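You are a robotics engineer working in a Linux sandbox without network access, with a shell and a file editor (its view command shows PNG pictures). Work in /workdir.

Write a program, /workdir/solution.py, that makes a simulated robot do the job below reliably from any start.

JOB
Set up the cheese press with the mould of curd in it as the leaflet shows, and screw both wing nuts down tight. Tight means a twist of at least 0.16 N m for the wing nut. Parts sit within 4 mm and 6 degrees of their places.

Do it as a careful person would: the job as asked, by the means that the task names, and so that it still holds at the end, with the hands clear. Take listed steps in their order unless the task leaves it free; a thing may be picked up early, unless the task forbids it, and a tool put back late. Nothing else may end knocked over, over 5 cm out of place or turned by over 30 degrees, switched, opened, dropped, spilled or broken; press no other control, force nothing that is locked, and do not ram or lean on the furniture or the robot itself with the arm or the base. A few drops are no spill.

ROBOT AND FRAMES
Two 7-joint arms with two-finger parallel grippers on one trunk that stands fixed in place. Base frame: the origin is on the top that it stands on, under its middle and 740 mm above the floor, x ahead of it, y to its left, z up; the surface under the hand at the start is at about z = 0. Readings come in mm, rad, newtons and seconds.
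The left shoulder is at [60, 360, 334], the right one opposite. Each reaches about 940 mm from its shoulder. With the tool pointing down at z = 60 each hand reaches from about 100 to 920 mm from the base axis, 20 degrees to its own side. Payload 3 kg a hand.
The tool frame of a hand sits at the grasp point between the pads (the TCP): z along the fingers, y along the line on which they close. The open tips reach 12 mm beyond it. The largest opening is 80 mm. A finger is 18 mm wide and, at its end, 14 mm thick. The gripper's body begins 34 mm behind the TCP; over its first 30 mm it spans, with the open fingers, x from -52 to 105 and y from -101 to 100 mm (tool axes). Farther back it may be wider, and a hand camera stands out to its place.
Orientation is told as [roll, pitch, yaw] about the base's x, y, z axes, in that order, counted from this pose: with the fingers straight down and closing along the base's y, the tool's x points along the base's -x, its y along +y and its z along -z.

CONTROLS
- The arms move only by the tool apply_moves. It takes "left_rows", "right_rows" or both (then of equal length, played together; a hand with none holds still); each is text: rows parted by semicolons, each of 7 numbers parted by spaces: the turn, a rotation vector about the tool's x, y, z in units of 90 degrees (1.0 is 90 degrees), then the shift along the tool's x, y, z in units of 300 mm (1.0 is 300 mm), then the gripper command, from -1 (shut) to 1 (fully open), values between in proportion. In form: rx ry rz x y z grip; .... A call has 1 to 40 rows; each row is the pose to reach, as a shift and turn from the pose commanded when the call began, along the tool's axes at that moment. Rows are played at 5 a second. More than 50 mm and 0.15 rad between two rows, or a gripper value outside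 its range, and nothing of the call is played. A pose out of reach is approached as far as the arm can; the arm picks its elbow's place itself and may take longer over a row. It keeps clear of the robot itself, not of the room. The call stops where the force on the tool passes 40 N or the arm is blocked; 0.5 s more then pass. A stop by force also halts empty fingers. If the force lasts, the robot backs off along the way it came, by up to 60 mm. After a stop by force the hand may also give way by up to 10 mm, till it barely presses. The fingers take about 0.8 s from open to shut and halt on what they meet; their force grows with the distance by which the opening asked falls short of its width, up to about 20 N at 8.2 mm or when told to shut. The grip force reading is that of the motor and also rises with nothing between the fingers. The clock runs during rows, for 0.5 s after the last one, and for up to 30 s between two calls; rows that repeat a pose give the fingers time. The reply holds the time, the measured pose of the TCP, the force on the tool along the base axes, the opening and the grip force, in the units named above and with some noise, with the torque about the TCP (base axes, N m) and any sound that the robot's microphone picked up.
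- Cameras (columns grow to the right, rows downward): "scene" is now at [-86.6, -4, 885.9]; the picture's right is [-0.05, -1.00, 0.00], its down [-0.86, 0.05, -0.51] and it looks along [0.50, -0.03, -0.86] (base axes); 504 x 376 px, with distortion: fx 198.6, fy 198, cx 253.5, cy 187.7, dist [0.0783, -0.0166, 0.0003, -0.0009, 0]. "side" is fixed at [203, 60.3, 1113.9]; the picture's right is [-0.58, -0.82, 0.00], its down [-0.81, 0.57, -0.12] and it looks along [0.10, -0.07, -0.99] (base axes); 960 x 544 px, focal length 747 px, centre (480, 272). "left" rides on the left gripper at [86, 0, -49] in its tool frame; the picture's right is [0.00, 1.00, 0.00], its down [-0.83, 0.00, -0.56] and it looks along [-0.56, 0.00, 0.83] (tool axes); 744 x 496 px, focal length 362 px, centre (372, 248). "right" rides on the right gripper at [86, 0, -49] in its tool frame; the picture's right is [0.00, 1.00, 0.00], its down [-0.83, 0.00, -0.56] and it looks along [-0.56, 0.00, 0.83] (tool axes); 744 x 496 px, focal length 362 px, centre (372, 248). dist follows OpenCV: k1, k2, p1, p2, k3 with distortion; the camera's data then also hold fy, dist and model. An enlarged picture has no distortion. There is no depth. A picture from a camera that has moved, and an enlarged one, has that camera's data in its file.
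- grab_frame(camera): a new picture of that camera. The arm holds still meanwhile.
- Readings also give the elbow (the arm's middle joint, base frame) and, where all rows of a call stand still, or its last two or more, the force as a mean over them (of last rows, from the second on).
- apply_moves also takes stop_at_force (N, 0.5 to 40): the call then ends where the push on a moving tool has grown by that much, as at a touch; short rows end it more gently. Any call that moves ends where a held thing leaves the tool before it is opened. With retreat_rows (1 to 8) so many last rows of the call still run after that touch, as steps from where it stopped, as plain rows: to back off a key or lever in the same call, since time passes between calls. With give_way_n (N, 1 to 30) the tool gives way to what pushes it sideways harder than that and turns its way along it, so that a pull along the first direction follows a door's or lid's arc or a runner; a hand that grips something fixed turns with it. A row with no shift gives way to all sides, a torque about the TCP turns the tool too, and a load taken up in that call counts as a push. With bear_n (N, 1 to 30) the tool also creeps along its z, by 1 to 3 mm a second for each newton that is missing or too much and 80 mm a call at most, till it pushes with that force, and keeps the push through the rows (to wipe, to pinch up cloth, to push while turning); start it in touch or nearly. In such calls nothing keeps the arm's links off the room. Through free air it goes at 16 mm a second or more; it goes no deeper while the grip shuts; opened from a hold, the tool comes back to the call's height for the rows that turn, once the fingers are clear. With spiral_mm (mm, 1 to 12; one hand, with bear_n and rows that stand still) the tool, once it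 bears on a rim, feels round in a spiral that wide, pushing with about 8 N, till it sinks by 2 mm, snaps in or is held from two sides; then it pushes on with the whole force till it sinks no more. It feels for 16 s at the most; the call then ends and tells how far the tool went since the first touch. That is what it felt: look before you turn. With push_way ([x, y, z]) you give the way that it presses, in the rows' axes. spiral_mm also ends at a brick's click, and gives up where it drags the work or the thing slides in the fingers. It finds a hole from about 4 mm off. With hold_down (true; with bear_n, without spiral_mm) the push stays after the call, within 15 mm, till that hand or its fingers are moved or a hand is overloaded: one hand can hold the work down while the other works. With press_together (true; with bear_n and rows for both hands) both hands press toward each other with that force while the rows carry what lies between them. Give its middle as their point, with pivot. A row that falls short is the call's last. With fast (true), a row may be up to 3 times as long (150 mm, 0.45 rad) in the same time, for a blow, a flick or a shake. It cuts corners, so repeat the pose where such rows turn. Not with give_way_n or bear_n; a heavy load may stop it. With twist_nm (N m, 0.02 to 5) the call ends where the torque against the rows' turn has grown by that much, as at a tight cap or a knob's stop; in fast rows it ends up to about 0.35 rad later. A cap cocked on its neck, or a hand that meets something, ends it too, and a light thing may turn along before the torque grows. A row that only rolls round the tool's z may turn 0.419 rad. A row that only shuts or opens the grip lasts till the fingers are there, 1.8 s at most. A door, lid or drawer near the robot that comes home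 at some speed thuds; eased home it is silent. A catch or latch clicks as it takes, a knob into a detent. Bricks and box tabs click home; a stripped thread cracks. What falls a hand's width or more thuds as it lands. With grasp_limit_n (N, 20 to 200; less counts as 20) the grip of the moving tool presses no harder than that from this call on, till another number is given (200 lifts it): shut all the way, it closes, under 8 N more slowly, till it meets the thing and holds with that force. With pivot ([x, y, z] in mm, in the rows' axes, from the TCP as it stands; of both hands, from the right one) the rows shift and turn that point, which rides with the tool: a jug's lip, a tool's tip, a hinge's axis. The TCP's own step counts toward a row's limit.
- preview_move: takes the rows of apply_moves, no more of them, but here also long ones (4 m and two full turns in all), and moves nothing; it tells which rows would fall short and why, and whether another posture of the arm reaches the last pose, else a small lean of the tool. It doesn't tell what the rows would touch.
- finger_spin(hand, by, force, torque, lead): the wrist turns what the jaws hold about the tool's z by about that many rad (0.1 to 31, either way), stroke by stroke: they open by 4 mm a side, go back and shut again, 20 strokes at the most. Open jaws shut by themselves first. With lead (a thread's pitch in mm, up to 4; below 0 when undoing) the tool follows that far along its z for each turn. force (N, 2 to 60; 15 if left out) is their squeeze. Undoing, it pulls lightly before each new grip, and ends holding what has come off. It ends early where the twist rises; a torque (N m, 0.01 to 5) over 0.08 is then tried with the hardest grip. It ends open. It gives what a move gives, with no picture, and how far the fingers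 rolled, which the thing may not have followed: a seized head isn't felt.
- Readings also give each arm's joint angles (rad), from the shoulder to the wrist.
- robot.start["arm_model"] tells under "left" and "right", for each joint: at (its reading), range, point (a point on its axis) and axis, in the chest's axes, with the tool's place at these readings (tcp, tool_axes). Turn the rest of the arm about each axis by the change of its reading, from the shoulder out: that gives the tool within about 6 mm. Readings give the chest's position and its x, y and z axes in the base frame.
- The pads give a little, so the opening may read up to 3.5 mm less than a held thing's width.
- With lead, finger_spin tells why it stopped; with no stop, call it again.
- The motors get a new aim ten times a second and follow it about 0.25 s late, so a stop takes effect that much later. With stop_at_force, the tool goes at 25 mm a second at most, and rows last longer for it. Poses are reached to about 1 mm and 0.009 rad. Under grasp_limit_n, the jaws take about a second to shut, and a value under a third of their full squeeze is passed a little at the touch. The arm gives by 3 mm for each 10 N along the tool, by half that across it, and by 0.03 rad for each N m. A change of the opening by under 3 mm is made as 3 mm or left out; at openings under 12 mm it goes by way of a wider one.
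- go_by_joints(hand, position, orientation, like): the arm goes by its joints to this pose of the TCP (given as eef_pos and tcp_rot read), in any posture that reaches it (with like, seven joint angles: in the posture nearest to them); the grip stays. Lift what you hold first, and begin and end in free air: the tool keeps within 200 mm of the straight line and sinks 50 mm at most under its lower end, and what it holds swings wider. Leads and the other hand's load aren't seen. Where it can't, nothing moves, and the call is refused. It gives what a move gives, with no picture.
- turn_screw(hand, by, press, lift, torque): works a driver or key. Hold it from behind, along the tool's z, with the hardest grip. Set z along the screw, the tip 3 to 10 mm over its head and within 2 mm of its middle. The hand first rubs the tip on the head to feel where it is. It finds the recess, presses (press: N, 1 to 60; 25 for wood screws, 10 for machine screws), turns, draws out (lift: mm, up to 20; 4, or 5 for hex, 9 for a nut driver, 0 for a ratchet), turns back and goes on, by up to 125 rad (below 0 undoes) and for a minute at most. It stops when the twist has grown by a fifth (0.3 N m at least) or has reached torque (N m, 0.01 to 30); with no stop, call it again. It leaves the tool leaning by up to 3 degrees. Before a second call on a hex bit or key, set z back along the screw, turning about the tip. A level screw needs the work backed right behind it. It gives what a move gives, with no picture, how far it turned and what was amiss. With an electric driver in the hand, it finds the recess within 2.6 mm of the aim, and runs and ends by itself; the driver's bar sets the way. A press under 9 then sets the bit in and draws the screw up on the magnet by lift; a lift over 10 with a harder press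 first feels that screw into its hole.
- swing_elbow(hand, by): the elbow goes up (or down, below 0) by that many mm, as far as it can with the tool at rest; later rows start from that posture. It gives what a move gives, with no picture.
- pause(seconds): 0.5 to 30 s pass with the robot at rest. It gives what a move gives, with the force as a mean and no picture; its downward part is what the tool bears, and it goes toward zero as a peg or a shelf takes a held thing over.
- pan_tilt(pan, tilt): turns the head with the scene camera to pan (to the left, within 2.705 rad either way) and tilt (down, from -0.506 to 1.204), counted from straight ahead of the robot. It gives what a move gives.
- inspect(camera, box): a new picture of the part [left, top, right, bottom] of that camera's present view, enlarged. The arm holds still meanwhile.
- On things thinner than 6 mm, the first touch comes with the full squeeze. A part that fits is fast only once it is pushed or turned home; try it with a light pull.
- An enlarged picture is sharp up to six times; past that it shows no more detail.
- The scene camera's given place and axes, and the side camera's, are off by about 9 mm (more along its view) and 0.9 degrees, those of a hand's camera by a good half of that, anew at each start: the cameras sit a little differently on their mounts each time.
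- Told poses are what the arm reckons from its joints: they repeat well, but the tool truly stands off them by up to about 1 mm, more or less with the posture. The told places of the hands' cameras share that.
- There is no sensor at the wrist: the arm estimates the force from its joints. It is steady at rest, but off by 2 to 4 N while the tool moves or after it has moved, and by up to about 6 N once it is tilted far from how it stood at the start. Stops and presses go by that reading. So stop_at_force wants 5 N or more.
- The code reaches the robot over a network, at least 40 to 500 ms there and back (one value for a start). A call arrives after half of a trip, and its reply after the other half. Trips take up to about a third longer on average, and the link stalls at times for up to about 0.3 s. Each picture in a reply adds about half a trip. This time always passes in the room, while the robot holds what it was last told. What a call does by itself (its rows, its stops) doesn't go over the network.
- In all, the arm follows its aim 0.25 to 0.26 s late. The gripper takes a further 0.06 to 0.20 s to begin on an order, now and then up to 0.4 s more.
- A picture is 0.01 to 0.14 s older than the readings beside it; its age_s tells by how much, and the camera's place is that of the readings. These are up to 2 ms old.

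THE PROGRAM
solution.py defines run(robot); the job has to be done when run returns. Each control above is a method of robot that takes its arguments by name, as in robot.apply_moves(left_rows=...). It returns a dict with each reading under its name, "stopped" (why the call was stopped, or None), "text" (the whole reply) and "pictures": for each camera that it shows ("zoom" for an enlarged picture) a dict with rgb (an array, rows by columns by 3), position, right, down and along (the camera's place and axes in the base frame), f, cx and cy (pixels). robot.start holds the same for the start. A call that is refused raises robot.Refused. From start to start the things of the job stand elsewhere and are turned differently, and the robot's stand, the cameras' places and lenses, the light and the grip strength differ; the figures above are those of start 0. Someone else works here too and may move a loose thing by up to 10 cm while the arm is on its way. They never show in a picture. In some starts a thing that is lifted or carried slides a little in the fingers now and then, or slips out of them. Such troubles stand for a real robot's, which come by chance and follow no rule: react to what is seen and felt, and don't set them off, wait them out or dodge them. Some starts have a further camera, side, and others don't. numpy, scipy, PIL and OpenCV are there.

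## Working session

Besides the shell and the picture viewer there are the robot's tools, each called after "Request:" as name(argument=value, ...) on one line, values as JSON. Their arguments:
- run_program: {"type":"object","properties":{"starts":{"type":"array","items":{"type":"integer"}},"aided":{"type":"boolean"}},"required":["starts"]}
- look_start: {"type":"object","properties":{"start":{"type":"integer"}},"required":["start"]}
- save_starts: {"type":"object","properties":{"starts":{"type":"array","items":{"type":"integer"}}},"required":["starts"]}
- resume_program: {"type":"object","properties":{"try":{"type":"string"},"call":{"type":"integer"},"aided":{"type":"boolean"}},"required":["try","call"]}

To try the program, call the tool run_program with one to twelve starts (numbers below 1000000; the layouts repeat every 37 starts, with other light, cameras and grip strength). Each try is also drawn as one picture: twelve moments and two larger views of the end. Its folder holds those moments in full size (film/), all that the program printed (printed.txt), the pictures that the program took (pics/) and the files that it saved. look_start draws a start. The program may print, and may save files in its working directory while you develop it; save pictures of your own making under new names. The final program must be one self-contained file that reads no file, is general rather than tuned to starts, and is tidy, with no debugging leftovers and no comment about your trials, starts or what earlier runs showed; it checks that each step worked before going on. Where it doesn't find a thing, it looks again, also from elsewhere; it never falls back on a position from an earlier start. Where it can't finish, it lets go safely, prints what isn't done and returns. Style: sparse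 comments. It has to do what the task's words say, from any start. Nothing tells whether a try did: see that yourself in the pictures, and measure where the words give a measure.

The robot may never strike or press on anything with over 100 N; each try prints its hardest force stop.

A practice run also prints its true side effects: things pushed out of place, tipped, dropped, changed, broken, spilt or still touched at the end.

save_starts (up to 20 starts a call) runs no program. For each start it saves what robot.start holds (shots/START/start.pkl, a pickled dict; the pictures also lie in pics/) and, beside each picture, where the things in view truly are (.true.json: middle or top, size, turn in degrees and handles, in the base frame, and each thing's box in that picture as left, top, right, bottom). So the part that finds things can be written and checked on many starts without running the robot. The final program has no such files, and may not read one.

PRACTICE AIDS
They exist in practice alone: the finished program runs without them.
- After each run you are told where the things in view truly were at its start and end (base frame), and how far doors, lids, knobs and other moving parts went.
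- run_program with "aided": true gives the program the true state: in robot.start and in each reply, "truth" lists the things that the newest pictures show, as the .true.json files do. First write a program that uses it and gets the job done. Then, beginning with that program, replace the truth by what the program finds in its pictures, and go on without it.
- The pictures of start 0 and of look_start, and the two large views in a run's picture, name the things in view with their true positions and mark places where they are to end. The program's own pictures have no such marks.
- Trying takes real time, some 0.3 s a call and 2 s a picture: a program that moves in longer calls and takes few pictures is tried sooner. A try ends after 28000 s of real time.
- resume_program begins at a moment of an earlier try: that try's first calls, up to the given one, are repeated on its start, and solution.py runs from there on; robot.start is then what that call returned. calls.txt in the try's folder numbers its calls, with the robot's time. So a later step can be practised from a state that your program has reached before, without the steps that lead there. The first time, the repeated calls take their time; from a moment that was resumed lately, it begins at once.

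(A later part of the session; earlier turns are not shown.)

```bash
cd /workdir; cut -c1-400 runs/004_start25/printed.txt | head -60; cat runs/004_start25/calls.txt; ls runs/004_start25/pics
```

```text
left 6 real 0.84 1.8 [499.7, 299.7, 329.4] [-0.002, -0.002, 0.0] None [] [0.131, -0.309, 0.003, 2.412, 0.003, 1.037, 0.134]
time: 1.8
left_eef_pos: [499.7, 299.7, 329.4]
left_tcp_rot: [-0.002, -0.002, 0.0]
left_wrist_force: [-0.4, 0.6, 2.1]
left_wrist_torque: [0.03, -0.11, 0.09]
left_opening: 79.9
left_grip_force: 0.1
left_joint angles: [0.131, -0.309, 0.003, 2.412, 0.003, 1.037, 0.134]
left_elbow: [42.9, 362.0, 659.9]
right_eef_pos: [538.7, -292.2, 343.5]
right_tcp_rot: [0.0, 0.0, 0.0]
right_wrist_force: [-2.0, 0.3, 0.2]
right_wrist_torque: [-0.02, -0.19, -0.03]
right_opening: 79.9
right_grip_force: 0.1
right_joint angles: [0.063, -0.201, 0.075, 2.265, 0.017, 1.077, 0.127]
right_elbow: [77.0, -353.1, 660.1]
left joints allow a turn about the tool's z of: [4.538, -2.094]
chest position: [0.0, 0.0, 333.9]
chest axes: [[1.0, 0.0001, 0.0], [-0.0001, 1.0, 0.0], [0.0, 0.0, 1.0]]
['stopped', 'text', 'time', 'left_eef_pos', 'left_tcp_rot', 'left_wrist_force', 'left_wrist_torque', 'left_opening', 'left_grip_force', 'left_joint angles', 'left_elbow', 'right_eef_pos', 'right_tcp_rot', 'right_wrist_force', 'right_wrist_torque', 'right_opening', 'right_grip_force', 'right_joint angles', 'right_elbow', "left joints allow a turn about the tool's z of", 'chest position', 'chest axe
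left 5 real 0.75 3.3 [399.1, 380.3, 201.0] [-0.002, 0.0, 0.0] None [] [0.033, -0.419, -0.108, 2.883, -0.068, 0.675, -0.012]
0.7969012260437012 ['stopped', 'text', 'taken', 'truth', 'pictures'] taken
left 3 real 0.70 4.8 [370.5, 400.9, 89.6] [0.007, 0.002, 0.0] None [] [0.012, -0.061, -0.161, 2.988, -0.08, 0.216, -0.072]
0.5268652439117432 2.92 times; it has an f, cx and cy of its own
left 1 real 0.58 6.1 [369.8, 399.6, 90.7] [0.0, 0.0, 0.002] None [] [0.021, -0.068, -0.164, 2.991, -0.049, 0.218, -0.094]
left 4 real 1.09 8.0 [339.9, 269.8, 120.2] [-0.002, -0.002, 0.004] None [] [0.887, -0.316, -0.761, 3.03, -0.578, 0.401, 0.695]
left 3 real 0.65 9.2 [324.8, 270.5, 120.1] [-0.005, 0.0, 0.004] None [] [1.133, -0.496, -1.121, 3.033, -0.955, 0.548, 0.944]
left 6 real 0.44 9.9 [324.9, 270.5, 120.1] [-0.005, 0.0, 0.004] None [] [1.133, -0.496, -1.121, 3.033, -0.953, 0.546, 0.944]
left 8 real 2.65 12.8 [249.1, 59.6, 298.6] [0.002, 0.0, -0.005] None [] [1.637, -0.681, -0.606, 2.693, -0.421, 1.077, 1.349]
left 7 real 0.95 14.9 [250.4, 300.8, 300.5] [-0.002, -0.002, -0.005] None [] [1.042, -1.539, -0.63, 3.005, -0.632, 1.648, 0.956]
right 5 real 0.89 16.5 [399.6, -280.0, 200.2] [0.0, -0.004, 0.0] None [] [0.12, -0.386, 0.126, 2.859, 0.075, 0.665, 0.178]
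right 5 real 1.14 18.9 [309.1, -290.8, 163.1] [0.0, 0.0, 0.0] None [] [-0.681, -1.428, 1.351, 3.033, 1.337, 1.452, -0.574]
right hand would fall short: row 1 (row 1: the arm would meet the robot's body; short by 0.0 mm and 0.349 rad; another posture of the arm reaches the last pose)
{'stopped': None, 'text': 'every row is in reach', 'every row is in reach': '', 'truth': [{'name': 'cheese press frame', 'centre': [265.0, -8.0, 135.0], 'size': [240.0, 150.0, 245.0], 'yaw': -88.0, 'tilt': 0, 'foot_top_z': [12.0, 257.0]}, {'name': 'whey dish', 'centre': [255.0, 275.0, 24.0], 'size': [132.0, 132.0, 24.0], 'yaw': -90.0, 'tilt': 0, 'foot_top_z': [12.0, 36.0]}, {'name': 'drain plate',
1 1.8 s apply_moves
2 3.3 s apply_moves
3 3.4 s grab_frame
4 4.8 s apply_moves
5 4.8 s inspect
6 6.1 s apply_moves
7 8.0 s apply_moves
8 9.2 s apply_moves
9 9.9 s apply_moves
10 12.8 s apply_moves
11 12.9 s inspect
12 14.9 s apply_moves
13 16.5 s apply_moves
14 18.9 s apply_moves
15 19.0 s preview_move
16 19.1 s preview_move
000_left.json
000_left.png
000_right.json
000_right.png
000_scene.json
000_scene.png
000_side.json
000_side.png
003_left.json
003_left.png
005_zoom.json
005_zoom.png
013_zoom.json
013_zoom.png
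```

View /workdir/runs/004_start25/film.png

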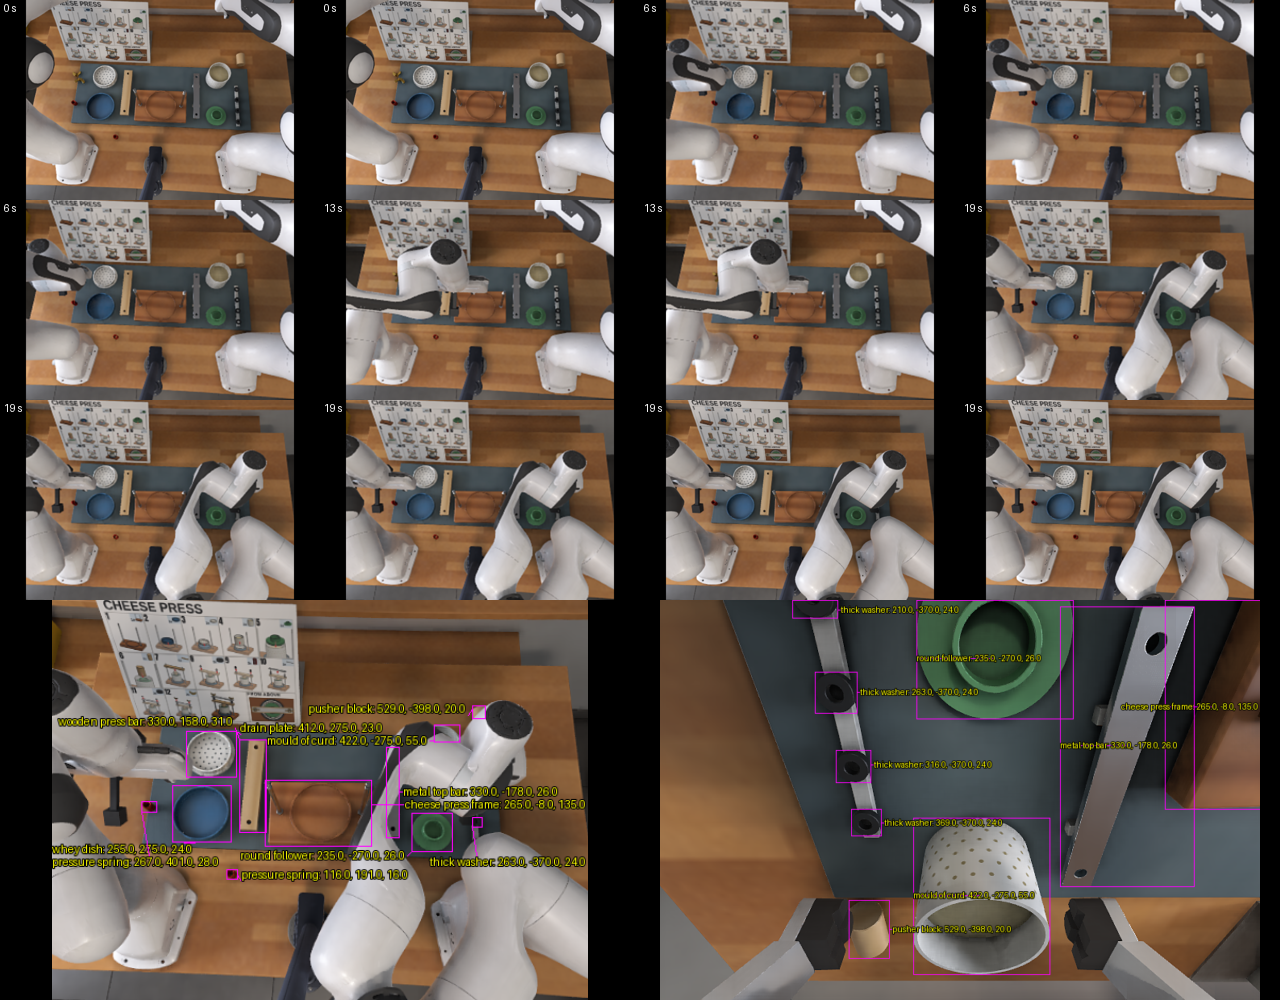

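```bash
cd /workdir; cat > mont.py <<'E'
import sys
from PIL import Image
def mont(fs,out,cols=2,scale=1.0):
    ims=[Image.open(f).convert('RGB') if isinstance(f,str) else Image.fromarray(f) for f in fs]
    ims=[i.resize((int(i.width*scale),int(i.height*scale)),Image.LANCZOS) for i in ims]
    w=max(i.width for i in ims);h=max(i.height for i in ims)
    W=Image.new('RGB',(w*cols,h*((len(ims)+cols-1)//cols)))
    for k,i in enumerate(ims): W.paste(i,((k%cols)*w,(k//cols)*h))
    W.save(out)
if __name__=='__main__':
    mont(sys.argv[4:],sys.argv[1],int(sys.argv[2]),float(sys.argv[3]))
E
python3 mont.py v/a.png 2 1 runs/004_start25/pics/003_left.png runs/004_start25/pics/0*zoom.png
```

```text
(no output)
```

View /workdir/v/a.png

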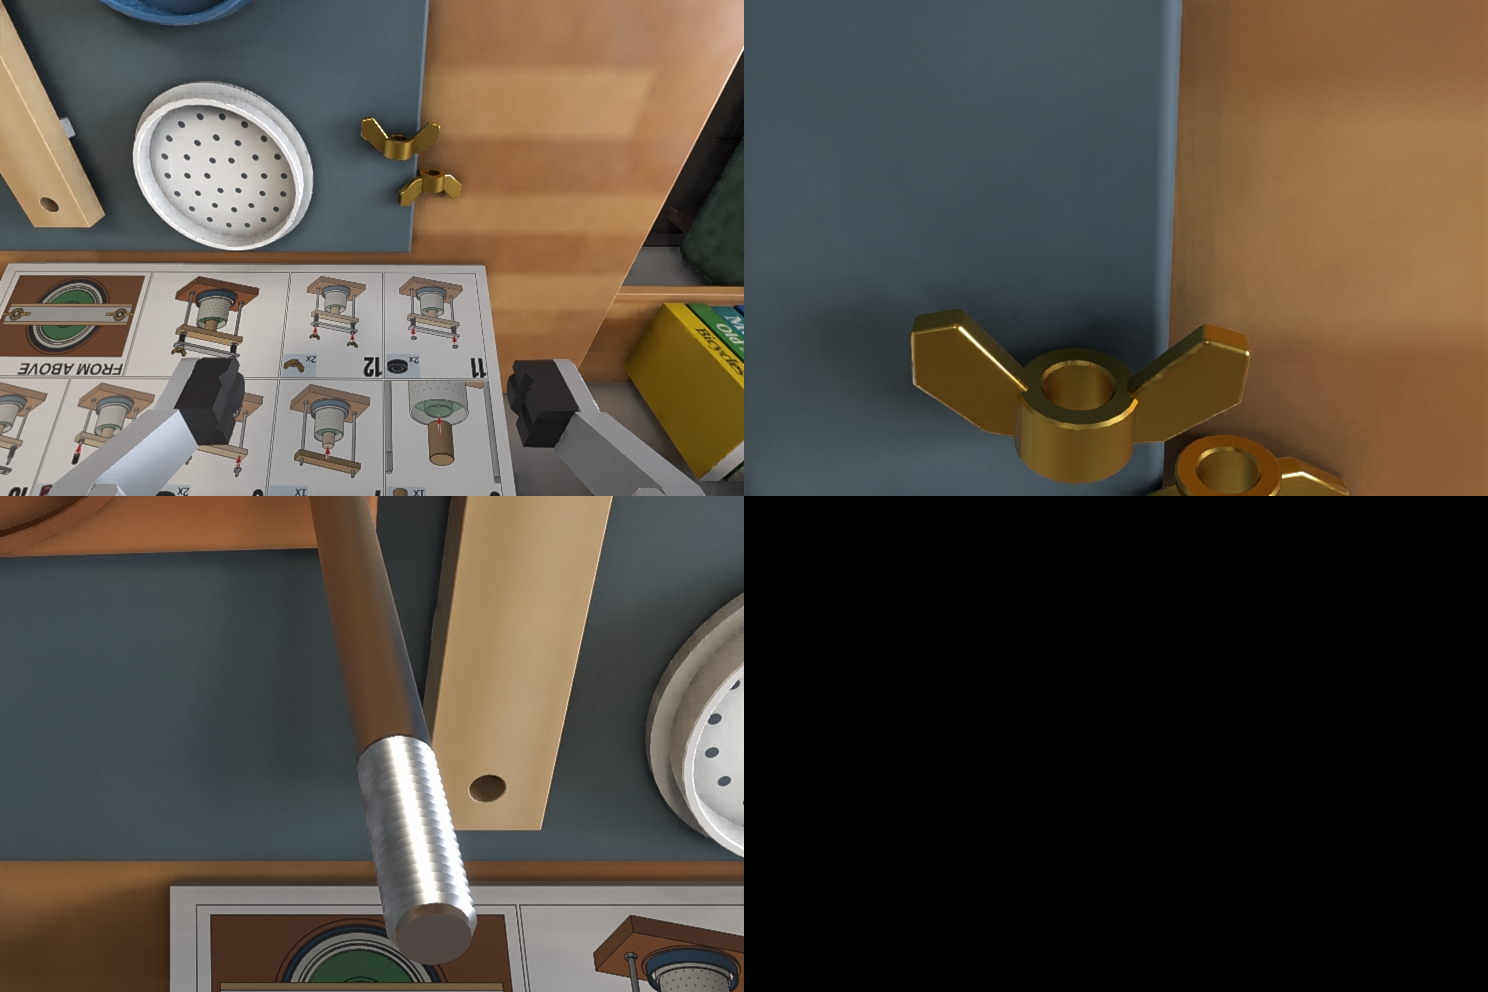

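```bash
cd /workdir; mkdir -p src; cat > kin0.py <<'E'
import numpy as np, pickle, cv2
from scipy.spatial.transform import Rotation as Rot
R0=np.diag([-1.,1,-1])
A=[0,0,0,82.5,-82.5,0,88]; D=[0,0,316,0,384,0,0]; AL=np.array([0,-1,1,1,-1,1,1])*np.pi/2
SG={'left':np.array([-1,1,-1,-1,-1,-1,-1.]),'right':np.array([1,1,1,-1,1,-1,1.])}
OFF=np.array([0,0,0,0,0,np.pi,0])
SH={'left':np.array([60,360,334.]),'right':np.array([60,-360,334.])}
def fk(h,r):
    q=SG[h]*r+OFF; T=np.eye(4); T[:3,3]=SH[h]; out=[]
    for i in range(7):
        ca,sa,c,s=np.cos(AL[i]),np.sin(AL[i]),np.cos(q[i]),np.sin(q[i])
        T=T@np.array([[c,-s,0,A[i]],[s*ca,c*ca,-sa,-sa*D[i]],[s*sa,c*sa,ca,ca*D[i]],[0,0,0,1]]); out.append(T)
    return out
def proj(c,P):
    v=np.asarray(P,float)-c['position']; x,y,z=v@c['right'],v@c['down'],v@c['along']
    x,y=x/z,y/z
    if 'dist' in c:
        k=c['dist']; r=x*x+y*y; g=1+k[0]*r+k[1]*r*r+k[4]*r**3
        x,y=x*g+2*k[2]*x*y+k[3]*(r+2*x*x),y*g+k[2]*(r+2*y*y)+2*k[3]*x*y
    return np.stack([c['cx']+c['f']*x,c['cy']+c.get('fy',c['f'])*y],-1),z
if __name__=='__main__':
  for s in range(0,37,4):
    d=pickle.load(open(f'shots/{s}/start.pkl','rb'))
    for h in ('left','right'):
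        T=fk(h,np.array(d['arm_model'][h]['at']))[-1]
        Rt=Rot.from_euler('xyz',d[h+'_tcp_rot']).as_matrix()@R0
        c=d['pictures'][h]; Rc=np.array([c['right'],c['down'],c['along']])
        print(s,h,(T[:3,:3].T@(d[h+'_eef_pos']-T[:3,3])).round(1),Rot.from_matrix(T[:3,:3].T@Rt).as_rotvec().round(3),(Rt.T@(c['position']-d[h+'_eef_pos'])).round(1),(Rc@Rt)[2].round(3), d['arm_model'][h]['range'][6],d['arm_model'][h]['point'][0])
E
python3 kin0.py
```

```text
0 left [ 0.000e+00 -1.000e-01  2.071e+02] [ 1.000e-03 -1.000e-03  3.141e+00] [ 86.1   0.2 -48.9] [-0.562 -0.     0.827] [-3.64774, 2.07694] [60.0, 360.0, 0.0]
0 right [ -0.   -0.  207.3] [-1.000e-03 -0.000e+00  3.141e+00] [ 85.9   1.1 -49. ] [-0.562  0.001  0.827] [-3.64774, 2.07694] [60.0, -360.0, 0.0]
4 left [ 0.000e+00 -1.000e-01  2.069e+02] [1.000e-03 0.000e+00 3.142e+00] [ 86.2   0.1 -48.7] [-0.562  0.     0.827] [-3.64774, 2.07694] [60.0, 360.0, 0.0]
4 right [0.00e+00 2.00e-01 2.07e+02] [1.000e-03 0.000e+00 3.141e+00] [ 83.5   1.  -44.9] [-0.562  0.     0.827] [-3.64774, 2.07694] [60.0, -360.0, 0.0]
8 left [1.00e-01 1.00e-01 2.07e+02] [ 0.     0.    -3.141] [ 86.6   0.  -48.7] [-0.563 -0.001  0.827] [-3.64774, 2.07694] [60.0, 360.0, 0.0]
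8 right [-1.000e-01 -1.000e-01  2.071e+02] [ 1.000e-03  1.000e-03 -3.141e+00] [ 86.9  -0.6 -48.7] [-0.564 -0.002  0.826] [-3.64774, 2.07694] [60.0, -360.0, 0.0]
12 left [ 1.000e-01 -2.000e-01  2.069e+02] [-0.000e+00 -1.000e-03 -3.142e+00] [ 85.6  -0.2 -48.5] [-0.562 -0.001  0.827] [-3.64774, 2.07694] [60.0, 360.0, 0.0]
12 right [  0.    0.  206.9] [ 0.     0.    -3.142] [ 85.1   0.5 -48.8] [-0.562 -0.002  0.827] [-3.64774, 2.07694] [60.0, -360.0, 0.0]
16 left [1.00e-01 2.00e-01 2.07e+02] [ 0.     0.    -3.141] [ 86.3   0.1 -48.7] [-0.562 -0.     0.827] [-3.64774, 2.07694] [60.0, 360.0, 0.0]
16 right [-2.000e-01  1.000e-01  2.069e+02] [ 1.000e-03 -1.000e-03 -3.141e+00] [ 86.9   0.1 -48.6] [-0.563  0.     0.827] [-3.64774, 2.07694] [60.0, -360.0, 0.0]
20 left [-0.000e+00  1.000e-01  2.072e+02] [-0.    -0.    -3.142] [ 85.9   0.4 -49. ] [-0.562 -0.002  0.827] [-3.64774, 2.07694] [60.0, 360.0, 0.0]
20 right [  0.   -0.  207.2] [ 0.     0.    -3.141] [ 85.4   0.5 -48.8] [-0.562 -0.002  0.827] [-3.64774, 2.07694] [60.0, -360.0, 0.0]
24 left [-1.000e-01 -1.000e-01  2.072e+02] [ 0.     0.    -3.141] [ 85.6  -0.1 -49. ] [-0.561 -0.001  0.828] [-3.64774, 2.07694] [60.0, 360.0, 0.0]
24 right [-1.000e-01  2.000e-01  2.072e+02] [-0.000e+00  1.000e-03 -3.142e+00] [ 85.4   0.9 -49. ] [-0.561 -0.002  0.828] [-3.64774, 2.07694] [60.0, -360.0, 0.0]
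28 left [ 0.000e+00 -1.000e-01  2.072e+02] [ 1.000e-03  1.000e-03 -3.141e+00] [ 85.8  -0.3 -48.8] [-0.563  0.001  0.827] [-3.64774, 2.07694] [60.0, 360.0, 0.0]
28 right [ 1.000e-01 -0.000e+00  2.069e+02] [1.000e-03 1.000e-03 3.141e+00] [ 85.3  -0.6 -48.8] [-0.561  0.     0.827] [-3.64774, 2.07694] [60.0, -360.0, 0.0]
32 left [ 3.00e-01 -2.00e-01  2.07e+02] [ 1.000e-03 -1.000e-03 -3.141e+00] [ 86.7  -0.5 -48.4] [-0.563  0.002  0.826] [-3.64774, 2.07694] [60.0, 360.0, 0.0]
32 right [-0.000e+00 -1.000e-01  2.071e+02] [ 1.000e-03  0.000e+00 -3.141e+00] [ 86.3  -1.  -48.9] [-0.563  0.001  0.826] [-3.64774, 2.07694] [60.0, -360.0, 0.0]
36 left [ 1.00e-01 -0.00e+00  2.07e+02] [-1.000e-03 -0.000e+00  3.141e+00] [ 90.3  -0.3 -46.2] [-0.562 -0.     0.827] [-3.64774, 2.07694] [60.0, 360.0, 0.0]
36 right [  0.   0. 207.] [-0.     0.    -3.141] [ 86.4  -0.9 -48.7] [-0.561  0.     0.828] [-3.64774, 2.07694] [60.0, -360.0, 0.0]
```

```bash
cd /workdir; cat > sph0.py <<'E'
from kin0 import *
from mont import mont
import sys
S={ 
0:[(0,0,-170,66),(0,0,-110,66),(0,-30,-50,66),(0,-70,0,62),(0,0,0,62)],
1:[(0,0,70,62),(0,-50,35,66),(0,-110,0,66),(0,-170,0,64)],
2:[(0,0,-100,62),(20,10,-55,64),(82,55,0,58),(50,35,-25,64),(82,10,0,58)],
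3:[(0,0,55,58),(-40,35,30,64),(-82,75,0,64),(-82,115,0,62)],
4:[(0,0,-225,62),(0,30,-185,58),(0,65,-135,42),(0,85,-90,38),(0,92,-45,42),(0,80,0,52),(0,35,0,52)],
5:[(0,0,10,52),(45,10,5,52),(88,35,0,50),(88,-15,0,50)],
6:[(0,0,80,48),(-30,30,85,32),(-50,50,85,26)],
}
ims=[]
for s,cam in [(0,'side'),(10,'scene'),(22,'scene'),(18,'scene'),(28,'side'),(3,'side')]:
    d=pickle.load(open(f'shots/{s}/start.pkl','rb')); c=d['pictures'][cam]; im=c['rgb'].copy()
    k=960/im.shape[1] if cam=='side' else 1.6; im=cv2.resize(im,None,fx=k,fy=k)
    for h in ('left','right'):
        Ts=fk(h,np.array(d[h+'_joint angles']))
        for i,L in S.items():
            for x,y,z,r in L:
                uv,zz=proj(c,(Ts[i]@[x,y,z,1])[:3])
                if zz>50: cv2.circle(im,tuple((uv*k).astype(int)),int(k*c['f']*r/zz),[(255,0,0),(0,200,0),(0,0,255)][i%3],1,cv2.LINE_AA)
    ims.append(im)
mont(ims,'v/a.png',2,1)
E
python3 sph0.py
```

```text
(no output)
```

View /workdir/v/a.png

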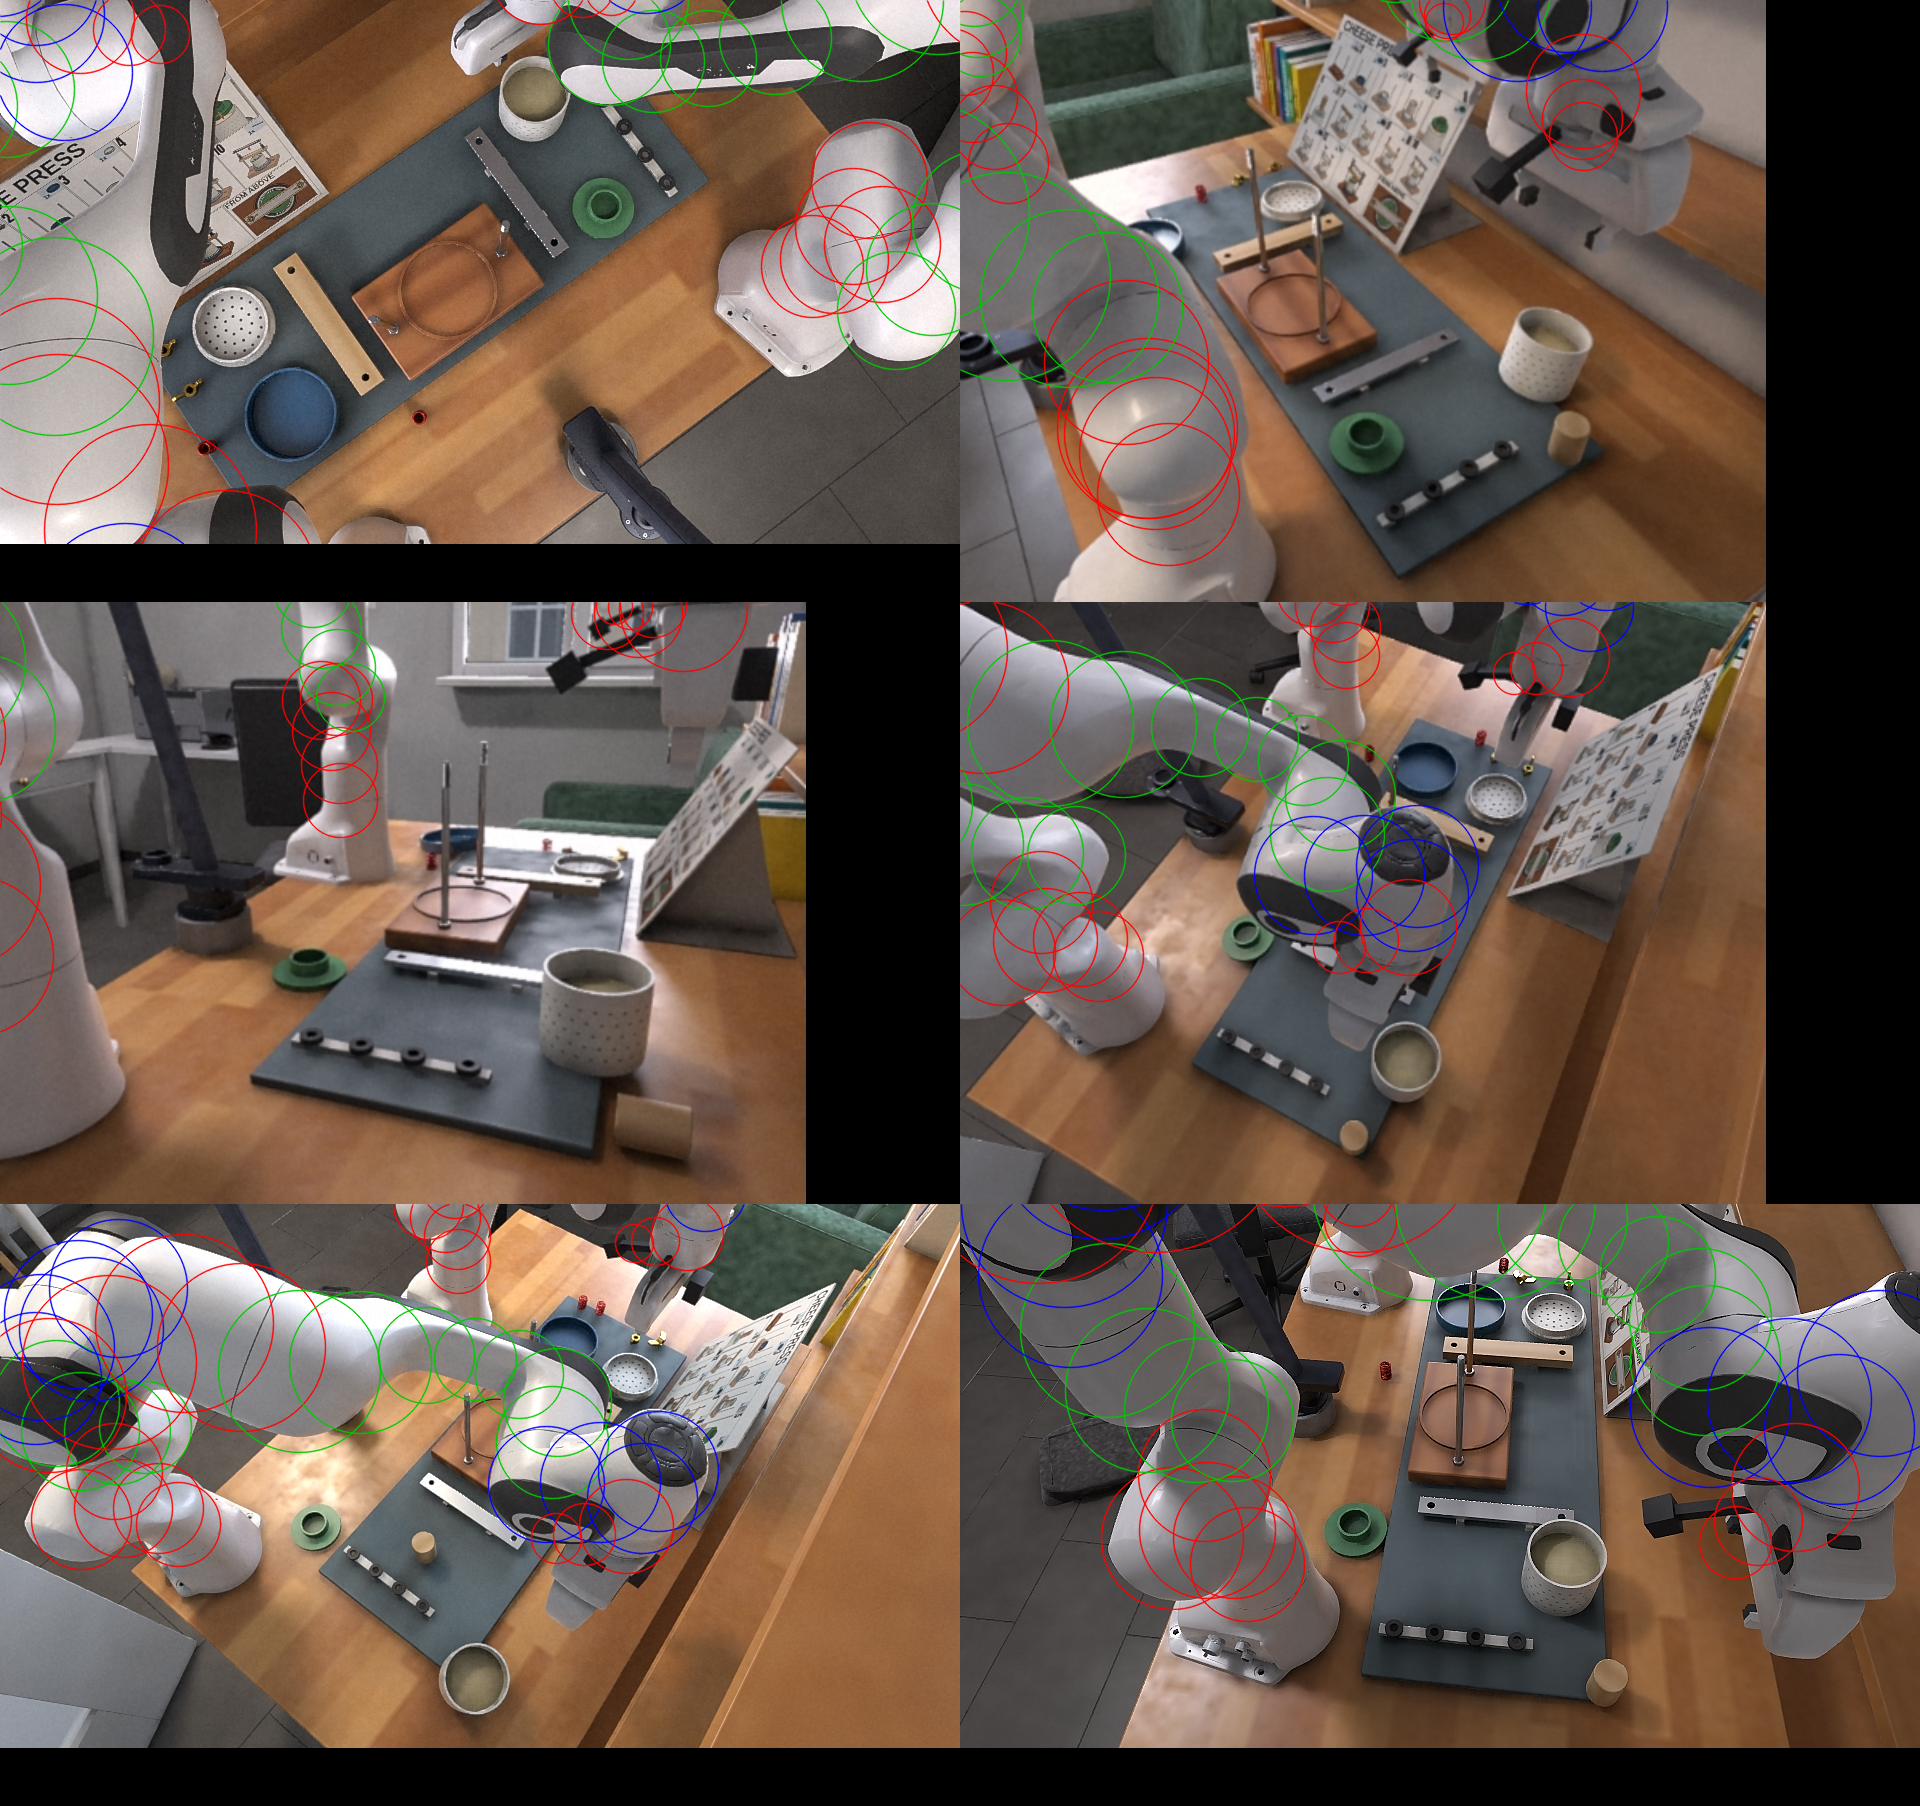

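```bash
cd /workdir; cat > src/a_kin.py <<'E'
"""Sets up the cheese press as the leaflet shows and tightens both wing nuts.

Lengths are in mm, poses are 4x4 matrices in the base frame.
"""
import itertools

import cv2
import numpy as np
from scipy import ndimage
from scipy.optimize import least_squares
from scipy.spatial.transform import Rotation

PI = np.pi
EX, EY, EZ = np.eye(3)
DOWN = np.diag([-1.0, 1.0, -1.0])


class Failed(Exception):
    pass


# ---------------------------------------------------------------- geometry

def unit(v):
    v = np.asarray(v, float)
    return v / np.maximum(np.linalg.norm(v, axis=-1, keepdims=True), 1e-12)


def norm(v):
    return np.linalg.norm(v, axis=-1)


def turn(vector):
    return Rotation.from_rotvec(np.asarray(vector, float)).as_matrix()


def rotvec(R):
    return Rotation.from_matrix(R).as_rotvec()


def pose(p=(0, 0, 0), R=np.eye(3)):
    T = np.eye(4)
    T[:3, :3], T[:3, 3] = R, p
    return T


def spin(axis, angle):
    return pose(R=turn(np.asarray(axis) * angle))


def inv(T):
    return pose(-T[:3, :3].T @ T[:3, 3], T[:3, :3].T)


def moved(T, by):
    return pose(T[:3, 3] + by, T[:3, :3])


def apply(T, points):
    return np.asarray(points, float) @ T[:3, :3].T + T[:3, 3]


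def axes(z, y):
    z = unit(z)
    x = unit(np.cross(y, z))
    return np.column_stack([x, np.cross(z, x), z])


def heading(angle):
    angle = np.asarray(angle, float)
    return np.stack([np.cos(angle), np.sin(angle), 0 * angle], -1)


def wrap(angle, period=2 * PI):
    return (angle + period / 2) % period - period / 2


def between(A, B, t):
    w = rotvec(A[:3, :3].T @ B[:3, :3])
    return pose(A[:3, 3] + t * (B[:3, 3] - A[:3, 3]), A[:3, :3] @ turn(w * t))


def gap(A, B):
    return norm(A[:3, 3] - B[:3, 3]), norm(rotvec(A[:3, :3].T @ B[:3, :3]))


# -------------------------------------------------------------- kinematics

LINK_A = [0, 0, 0, 82.5, -82.5, 0, 88]
LINK_D = [0, 0, 316, 0, 384, 0, 0]
LINK_TWIST = [0, -1, 1, 1, -1, 1, 1]
FLANGE = pose((0, 0, 207), np.diag([-1.0, -1.0, 1.0]))
JOINT_SIGN = {"left": np.array([-1, 1, -1, -1, -1, -1, -1.0]),
              "right": np.array([1, 1, 1, -1, 1, -1, 1.0])}
JOINT_ZERO = np.array([0, 0, 0, 0, 0, PI, 0])


def link_step(i, q):
    c, s = np.cos(q), np.sin(q)
    sa = LINK_TWIST[i]
    ca = 1 - abs(sa)
    T = np.zeros(np.shape(q) + (4, 4))
    T[..., 0, 0], T[..., 0, 1], T[..., 0, 3] = c, -s, LINK_A[i]
    T[..., 1, 0], T[..., 1, 1], T[..., 1, 2], T[..., 1, 3] = s * ca, c * ca, -sa, -sa * LINK_D[i]
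    T[..., 2, 0], T[..., 2, 1], T[..., 2, 2], T[..., 2, 3] = s * sa, c * sa, ca, ca * LINK_D[i]
    T[..., 3, 3] = 1
    return T


class Chain:
    """Kinematics of one arm."""

    def __init__(self, side, start):
        model = start["arm_model"][side]
        self.sign = JOINT_SIGN[side]
        self.shoulder = np.add(model["point"][0], start["chest position"])
        ends = self.from_reading(np.array(model["range"]).T)
        self.low, self.high = ends.min(0), ends.max(0)

    def from_reading(self, reading):
        return self.sign * np.asarray(reading, float) + JOINT_ZERO

    def to_reading(self, q):
        return (q - JOINT_ZERO) * self.sign

    def frames(self, q):
        """The seven link frames and the tool frame."""
        T, out = pose(self.shoulder), []
        for i in range(7):
            T = T @ link_step(i, q[..., i])
            out.append(T)
        return out + [T @ FLANGE]

    def tool(self, q):
        return self.frames(q)[-1]

    def slack(self, q):
        return np.minimum(q - self.low, self.high - q).min(-1)

    def postures(self, tools, step=0.12, slack=0.08):
        """All postures for a stack of tool poses, and the index of the pose of each."""
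        tools = np.reshape(tools, (-1, 4, 4))
        last = np.arange(self.low[6] + slack, self.high[6] - slack, step)
        T6 = (tools @ inv(FLANGE))[:, None] @ np.linalg.inv(link_step(6, last))
        v = np.einsum("...ji,...j->...i", T6[..., :3, :3], self.shoulder - T6[..., :3, 3])
        a, upper, fore = LINK_A[3], LINK_D[2], LINK_D[4]
        k = complex(upper * fore - a * a, a * (upper + fore))
        c = ((v ** 2).sum(-1) - upper ** 2 - fore ** 2 - 2 * a * a) / (2 * abs(k))
        q4 = -np.angle(k) - np.arccos(np.clip(c, -1, 1))
        vx = a - upper * np.sin(q4) - a * np.cos(q4)
        vy = a * np.sin(q4) - upper * np.cos(q4) - fore
        i, j = np.nonzero((abs(c) < 1) & (abs(v[..., 2]) < vx) & (q4 > self.low[3] + slack))
        v, q4, vx, vy, T6 = v[i, j], q4[i, j], vx[i, j], vy[i, j], T6[i, j]
        first = np.arcsin(v[:, 2] / vx)
        found = []
        for q5 in (first, wrap(PI - first)):
            q6 = np.arctan2(vy, vx * np.cos(q5)) - np.arctan2(v[:, 1], v[:, 0])
            q6 = wrap(q6 - 1.9) + 1.9
            lower = (link_step(3, q4) @ link_step(4, q5) @ link_step(5, q6))[:, :3, :3]
            R = T6[:, :3, :3] @ lower.transpose(0, 2, 1)
            for s in (1, -1):
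                found.append(np.column_stack([
                    np.arctan2(s * R[:, 1, 2], s * R[:, 0, 2]), s * np.arccos(np.clip(R[:, 2, 2], -1, 1)),
                    np.arctan2(s * R[:, 2, 1], -s * R[:, 2, 0]), q4, q5, q6, last[j]]))
        q, index = np.concatenate(found), np.tile(i, 4)
        ok = self.slack(q) >= slack
        return q[ok], index[ok]

    def jacobian(self, q):
        frames = self.frames(q)
        z = np.stack([T[..., :3, 2] for T in frames[:7]], -2)
        arm = frames[7][..., None, :3, 3] - np.stack([T[..., :3, 3] for T in frames[:7]], -2)
        return np.concatenate([np.cross(z, arm) / 1000, z], -1).swapaxes(-1, -2), frames[7]

    def follow(self, q, tools, rounds=3):
        """The postures nearest to q that reach the tool poses, and by how much they miss."""
        for k in range(rounds + 1):
            J, T = self.jacobian(q)
            swing = np.cross(T[..., :3, :3], tools[..., :3, :3], axis=-2).sum(-1) / 2
            error = np.concatenate([(tools[..., :3, 3] - T[..., :3, 3]) / 1000, swing], -1)
            if k == rounds:
                return q, norm(error) * 1000
            Jt = J.swapaxes(-1, -2)
            q = q + (Jt @ np.linalg.solve(J @ Jt + 1e-5 * np.eye(6), error[..., None]))[..., 0]
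E
cat > devlib.py <<'E'
# minimal experiment helpers
class X:
    def __init__(s, robot):
        s.robot=robot; s.r=robot.start; s.g={'left':1,'right':1}
        s.ch={h:Chain(h,robot.start) for h in s.g} if 'arm_model' in robot.start else None
        if s.ch is None:
            import pickle; st=pickle.load(open('/workdir/shots/0/start.pkl','rb')); s.ch={h:Chain(h,st) for h in s.g}
    def T(s,h): return pose(s.r[h+'_eef_pos'], Rotation.from_euler('xyz',s.r[h+'_tcp_rot']).as_matrix()@DOWN)
    def q(s,h): return s.ch[h].from_reading(s.r[h+'_joint angles'])
    def show(s,h,tag=''):
        r=s.r; print(tag,h,'t',r['time'],r[h+'_eef_pos'],r[h+'_tcp_rot'],'F',r[h+'_wrist_force'],'op',r[h+'_opening'],r[h+'_grip_force'],'q',s.q(h).round(3).tolist(),r['stopped'])
    def move(s,h,T,g=None,step=40,hold=0,quiet=False,**kw):
        if g is not None: s.g[h]=g
        A=s.T(h); d,a=gap(A,T); n=int(max(1,np.ceil(d/step),np.ceil(a/.13)))
        rows=[]
        for k in list(range(1,n+1))+[n]*hold:
            D=inv(A)@between(A,T,k/n); rows.append(' '.join('%.6f'%v for v in [*rotvec(D[:3,:3])/(PI/2),*D[:3,3]/300,s.g[h]]))
        s.r=s.robot.apply_moves(**{h+'_rows':';'.join(rows)},**kw)
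        if not quiet: s.show(h,'move')
        return s.r
    def grip(s,h,g,**kw):
        s.g[h]=g; s.r=s.robot.apply_moves(**{h+'_rows':'0 0 0 0 0 0 %f'%g},**kw); s.show(h,'grip'); return s.r
    def goq(s,h,q):
        T=s.ch[h].tool(q)
        s.r=s.robot.go_by_joints(hand=h,position=T[:3,3].tolist(),orientation=Rotation.from_matrix(T[:3,:3]@DOWN).as_euler('xyz').tolist(),like=s.ch[h].to_reading(q).tolist())
        s.show(h,'goq'); print('   dq',(s.q(h)-q).round(3)); return s.r
    def go(s,h,T,w=None):
        Q,_=s.ch[h].postures(T,0.05)
        cost=norm(Q-s.q(h))+2*abs(Q[:,4]) if w is None else w(Q)
        return s.goq(h,Q[np.argmin(cost)])
CAM=pose((86,0,-49),np.array([[0,1,0],[-.827,0,-.562],[-.562,0,.827]]).T); CAM[:3,:3]=Rotation.from_matrix(CAM[:3,:3]).as_matrix()
def lookat(eye,at,up):
    z=unit(np.subtract(at,eye)); x=unit(np.cross(z,up)); return pose(eye,np.column_stack([x,np.cross(z,x),z]))@inv(CAM)
def D(p,yaw=0): return pose(p,turn(EZ*yaw)@DOWN)
E
cat > exp.sh <<'E'
#!/bin/bash
# usage: exp.sh  (experiment body on stdin)
cat /workdir/src/a_kin.py /workdir/devlib.py - > /workdir/solution.py
E
chmod +x exp.sh; ./exp.sh <<'E'
def run(robot):
    x=X(robot); np.set_printoptions(suppress=True,linewidth=150)
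    c=x.ch['left']
    # swivelled postures, then straight moves: does the elbow drift?
    for want in (0.8,-0.7,0.0):
        x.go('left',D((450,250,330)),lambda Q:abs(Q[:,4]-want)+0.1*norm(Q-x.q('left')))
        for p,yaw,st in [((450,250,330),0,40),((450,250,230),0,40),((450,250,330),0,10),((450,250,330),0.8,40),((450,250,330),0,40)]:
            q=x.q('left'); A=x.T('left')
            for t in np.linspace(0,1,8)[1:]: q,_=c.follow(q,between(A,D(p,yaw),t))
            x.move('left',D(p,yaw),step=st,quiet=True); print('   line',p,yaw,x.r['time'],'miss',(x.T('left')[:3,3]-p).round(1),'q-pred',(x.q('left')-q).round(3))
    x.go('left',D((430,120,430),0))
    for eye,up in [((430,-150,440),-EZ)]:
        x.go('right',lookat(eye,(430,120,460),up)); robot.grab_frame(camera='right')
        x.grip('left',-1); robot.grab_frame(camera='right'); robot.inspect(camera='right',box=[290,130,460,260])
        x.go('left',D((430,120,430),PI/2)); robot.grab_frame(camera='right'); robot.inspect(camera='right',box=[290,130,460,260])
        x.grip('left',1); robot.grab_frame(camera='right'); robot.inspect(camera='right',box=[270,130,480,270])
        x.go('left',D((430,120,430),-PI/2)); robot.grab_frame(camera='right')
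E
python3 - <<'E'
exec(open('/workdir/solution.py').read())
import pickle,time
st=pickle.load(open('/workdir/shots/0/start.pkl','rb'))
c=Chain('right',st); T=lookat((430,-150,440),(430,120,460),-EZ)
t=time.time(); Q,i=c.postures(T); print(len(Q),time.time()-t, abs(c.tool(Q)-T).max(), T.round(2))
E
```

```text
30 0.0004291534423828125 2.8421709430404007e-13 [[  0.    -1.     0.   430.  ]
 [ -0.5    0.     0.87 -64.6 ]
 [ -0.87   0.    -0.5  490.03]
 [  0.     0.     0.     1.  ]]
```

Request:
run_program(starts=[25])

```text
start 25: the program ran to its end; ended at 53 s after 32 calls; force stops 0; side effects: none; picture: runs/005_start25/film.png
truly, at the start (base frame, mm): cheese press frame middle [268.0, -10.0, 135.0], turned -90.0 degrees; whey dish middle [255.0, 275.0, 24.0], turned -90.0 degrees; drain plate middle [412.0, 275.0, 23.0], turned -90.0 degrees; mould of curd middle [422.0, -275.0, 55.0], turned -90.0 degrees; round follower middle [235.0, -270.0, 26.0], turned -90.0 degrees; pusher block middle [529.0, -398.0, 20.0], turned 90.0 degrees; wooden press bar middle [330.0, 158.0, 31.0], turned 0.0 degrees; metal top bar middle [330.0, -178.0, 26.0], turned 0.0 degrees; thick washer middle [210.0, -370.0, 24.0], turned -90.0 degrees; thick washer middle [316.0, -370.0, 24.0], turned -90.0 degrees; pressure spring middle [116.0, 191.0, 16.0], turned 68.0 degrees; thick washer middle [263.0, -370.0, 24.0], turned -90.0 degrees; thick washer middle [369.0, -370.0, 24.0], turned -90.0 degrees; pressure spring middle [267.0, 401.0, 28.0], turned 153.0 degrees; wing nut middle [384.0, 396.0, 22.0], turned -94.0 degrees; wing nut middle [425.0, 421.0, 11.0], turned 90.0 degrees
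truly, at the end (base frame, mm): cheese press frame middle [268.0, -10.0, 135.0], turned -90.0 degrees; whey dish middle [255.0, 275.0, 24.0], turned -90.0 degrees; drain plate middle [412.0, 275.0, 23.0], turned -90.0 degrees; mould of curd middle [422.0, -275.0, 55.0], turned -90.0 degrees; round follower middle [235.0, -270.0, 26.0], turned -90.0 degrees; pusher block middle [529.0, -398.0, 20.0], turned 90.0 degrees; wooden press bar middle [330.0, 158.0, 31.0], turned 0.0 degrees; metal top bar middle [330.0, -178.0, 26.0], turned 0.0 degrees; thick washer middle [210.0, -370.0, 24.0], turned -90.0 degrees; thick washer middle [316.0, -370.0, 24.0], turned -90.0 degrees; pressure spring middle [116.0, 191.0, 16.0], turned 68.0 degrees; thick washer middle [263.0, -370.0, 24.0], turned -90.0 degrees; thick washer middle [369.0, -370.0, 24.0], turned -90.0 degrees; pressure spring middle [267.0, 401.0, 28.0], turned 153.0 degrees; wing nut middle [384.0, 396.0, 22.0], turned -94.0 degrees; wing nut middle [425.0, 421.0, 11.0], turned 90.0 degrees
015  0.006 -0.021 -0.018  0.015]
   line (450, 250, 330) 0 16.0 miss [-0.6  0.8 -0.4] q-pred [-0.003 -0.001  0.001 -0.003  0.003  0.     0.005]
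   line (450, 250, 230) 0 17.1 miss [ 0.5 -0.4  0. ] q-pred [ 0.009  0.008 -0.005  0.004 -0.011 -0.009  0.007]
   line (450, 250, 330) 0 19.9 miss [-0.8 -0.6  0.4] q-pred [-0.004 -0.001  0.003 -0.002 -0.002 -0.001 -0.   ]
   line (450, 250, 330) 0.8 21.9 miss [ 0.3  0.2 -0.3] q-pred [ 0.002 -0.002 -0.001  0.001  0.001 -0.001 -0.003]
   line (450, 250, 330) 0 23.9 miss [ 0.3 -0.1  0.2] q-pred [-0.002 -0.01   0.002  0.002  0.007  0.001  0.001]
goq left t 28.2 [449.9, 250.1, 330.2] [-0.002, 0.004, 0.002] F [0.8, -1.1, 1.2] op 79.9 0.0 q [-0.333, -0.431, 0.056, -2.519, 0.024, 2.086, -0.297] None
   dq [ 0.001  0.001  0.     0.001 -0.003 -0.003 -0.   ]
   line (450, 250, 330) 0 29.0 miss [-0.2  0.   0.1] q-pred [ 0.    -0.004  0.001 -0.005  0.002  0.006 -0.001]
   line (450, 250, 230) 0 30.1 miss [ 0.4 -0.3 -0.6] q-pred [ 0.006  0.005 -0.007  0.003 -0.004  0.     0.002]
   line (450, 250, 330) 0 33.1 miss [-0.5 -0.1  0.7] q-pred [ 0.007 -0.001 -0.008  0.    -0.003 -0.003  0.002]
   line (450, 250, 330) 0.8 35.1 miss [-0.3  0.1 -0.5] q-pred [ 0.009 -0.003 -0.01  -0.005 -0.     0.009 -0.003]
   line (450, 250, 330) 0 37.0 miss [ 0.6  0.2 -0.4] q-pred [ 0.007  0.003 -0.007  0.001 -0.004  0.001  0.008]
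goq left t 38.4 [429.8, 120.0, 430.6] [0.002, 0.0, -0.002] F [0.1, 0.4, 0.8] op 79.9 0.1 q [-0.466, -0.377, -0.094, -2.211, -0.035, 1.835, -0.543] None
   dq [ 0.01   0.    -0.008  0.001 -0.002 -0.001  0.004]
goq right t 41.7 [430.8, -64.2, 490.1] [-0.009, -1.051, 1.578] F [-0.1, -1.7, 1.5] op 79.9 0.1 q [1.621, -0.995, -0.942, -2.515, 0.031, 2.585, -0.944] None
   dq [-0.012  0.014  0.008 -0.002  0.032  0.006 -0.026]
grip left t 43.2 [429.8, 120.1, 430.5] [0.0, 0.002, -0.002] F [0.3, 0.3, 0.7] op 0.0 34.8 q [-0.466, -0.377, -0.094, -2.211, -0.037, 1.835, -0.543] None
goq left t 46.1 [430.0, 120.3, 430.4] [0.005, 0.0, 1.574] F [-0.8, 0.6, 1.9] op 0.0 33.5 q [-0.08, -0.414, -0.419, -2.206, -0.171, 1.816, -2.0] None
   dq [ 0.001  0.002  0.001  0.002 -0.    -0.006 -0.003]
grip left t 47.8 [430.0, 120.3, 430.5] [0.003, 0.0, 1.573] F [-0.7, 0.6, 1.7] op 79.9 0.1 q [-0.08, -0.414, -0.419, -2.206, -0.171, 1.817, -1.998] None
goq left t 52.8 [430.0, 120.1, 430.1] [0.002, 0.002, -1.571] F [0.4, 0.5, 1.6] op 79.9 0.2 q [-0.562, -0.377, -0.012, -2.213, -0.003, 1.838, 0.998] None
   dq [-0.013 -0.001  0.011 -0.001  0.006  0.001 -0.005]
```

```bash
cd /workdir; head -9 runs/005_start25/printed.txt | cut -c1-200; python3 mont.py v/a.png 3 0.9 $(ls runs/005_start25/pics/0*.png | grep -v 000_)
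```

```text
goq left t 2.9 [450.0, 249.5, 329.5] [-0.002, -0.002, -0.002] F [-0.2, 0.3, 1.4] op 79.9 0.1 q [-1.583, -1.042, 1.059, -2.447, 0.862, 1.69, -0.984] None
   dq [-0.046 -0.063  0.016  0.006  0.048 -0.047 -0.037]
   line (450, 250, 330) 0 3.7 miss [ 0.2 -0.1 -0.1] q-pred [ 0.001 -0.     0.    -0.001 -0.     0.002  0.   ]
   line (450, 250, 230) 0 4.9 miss [-0.8  0.7  0.3] q-pred [-0.    -0.001 -0.002  0.003 -0.005 -0.008  0.002]
   line (450, 250, 330) 0 7.4 miss [0.4 0.4 0.6] q-pred [ 0.005  0.009 -0.001  0.003 -0.007  0.003  0.006]
   line (450, 250, 330) 0.8 9.4 miss [ 0.1  0.4 -0.5] q-pred [-0.005 -0.01   0.006 -0.003  0.007 -0.    -0.007]
   line (450, 250, 330) 0 11.3 miss [-0.7 -0.3 -0.2] q-pred [ 0.002  0.004 -0.003 -0.001 -0.001  0.     0.007]
goq left t 15.2 [450.3, 249.6, 330.0] [0.002, 0.0, 0.003] F [0.5, 0.4, 0.6] op 79.9 0.0 q [-2.244, 0.864, 2.14, -2.464, -0.721, 1.824, 0.318] None
   dq [ 0.026  0.025 -0.015  0.006 -0.021 -0.018  0.015]
```

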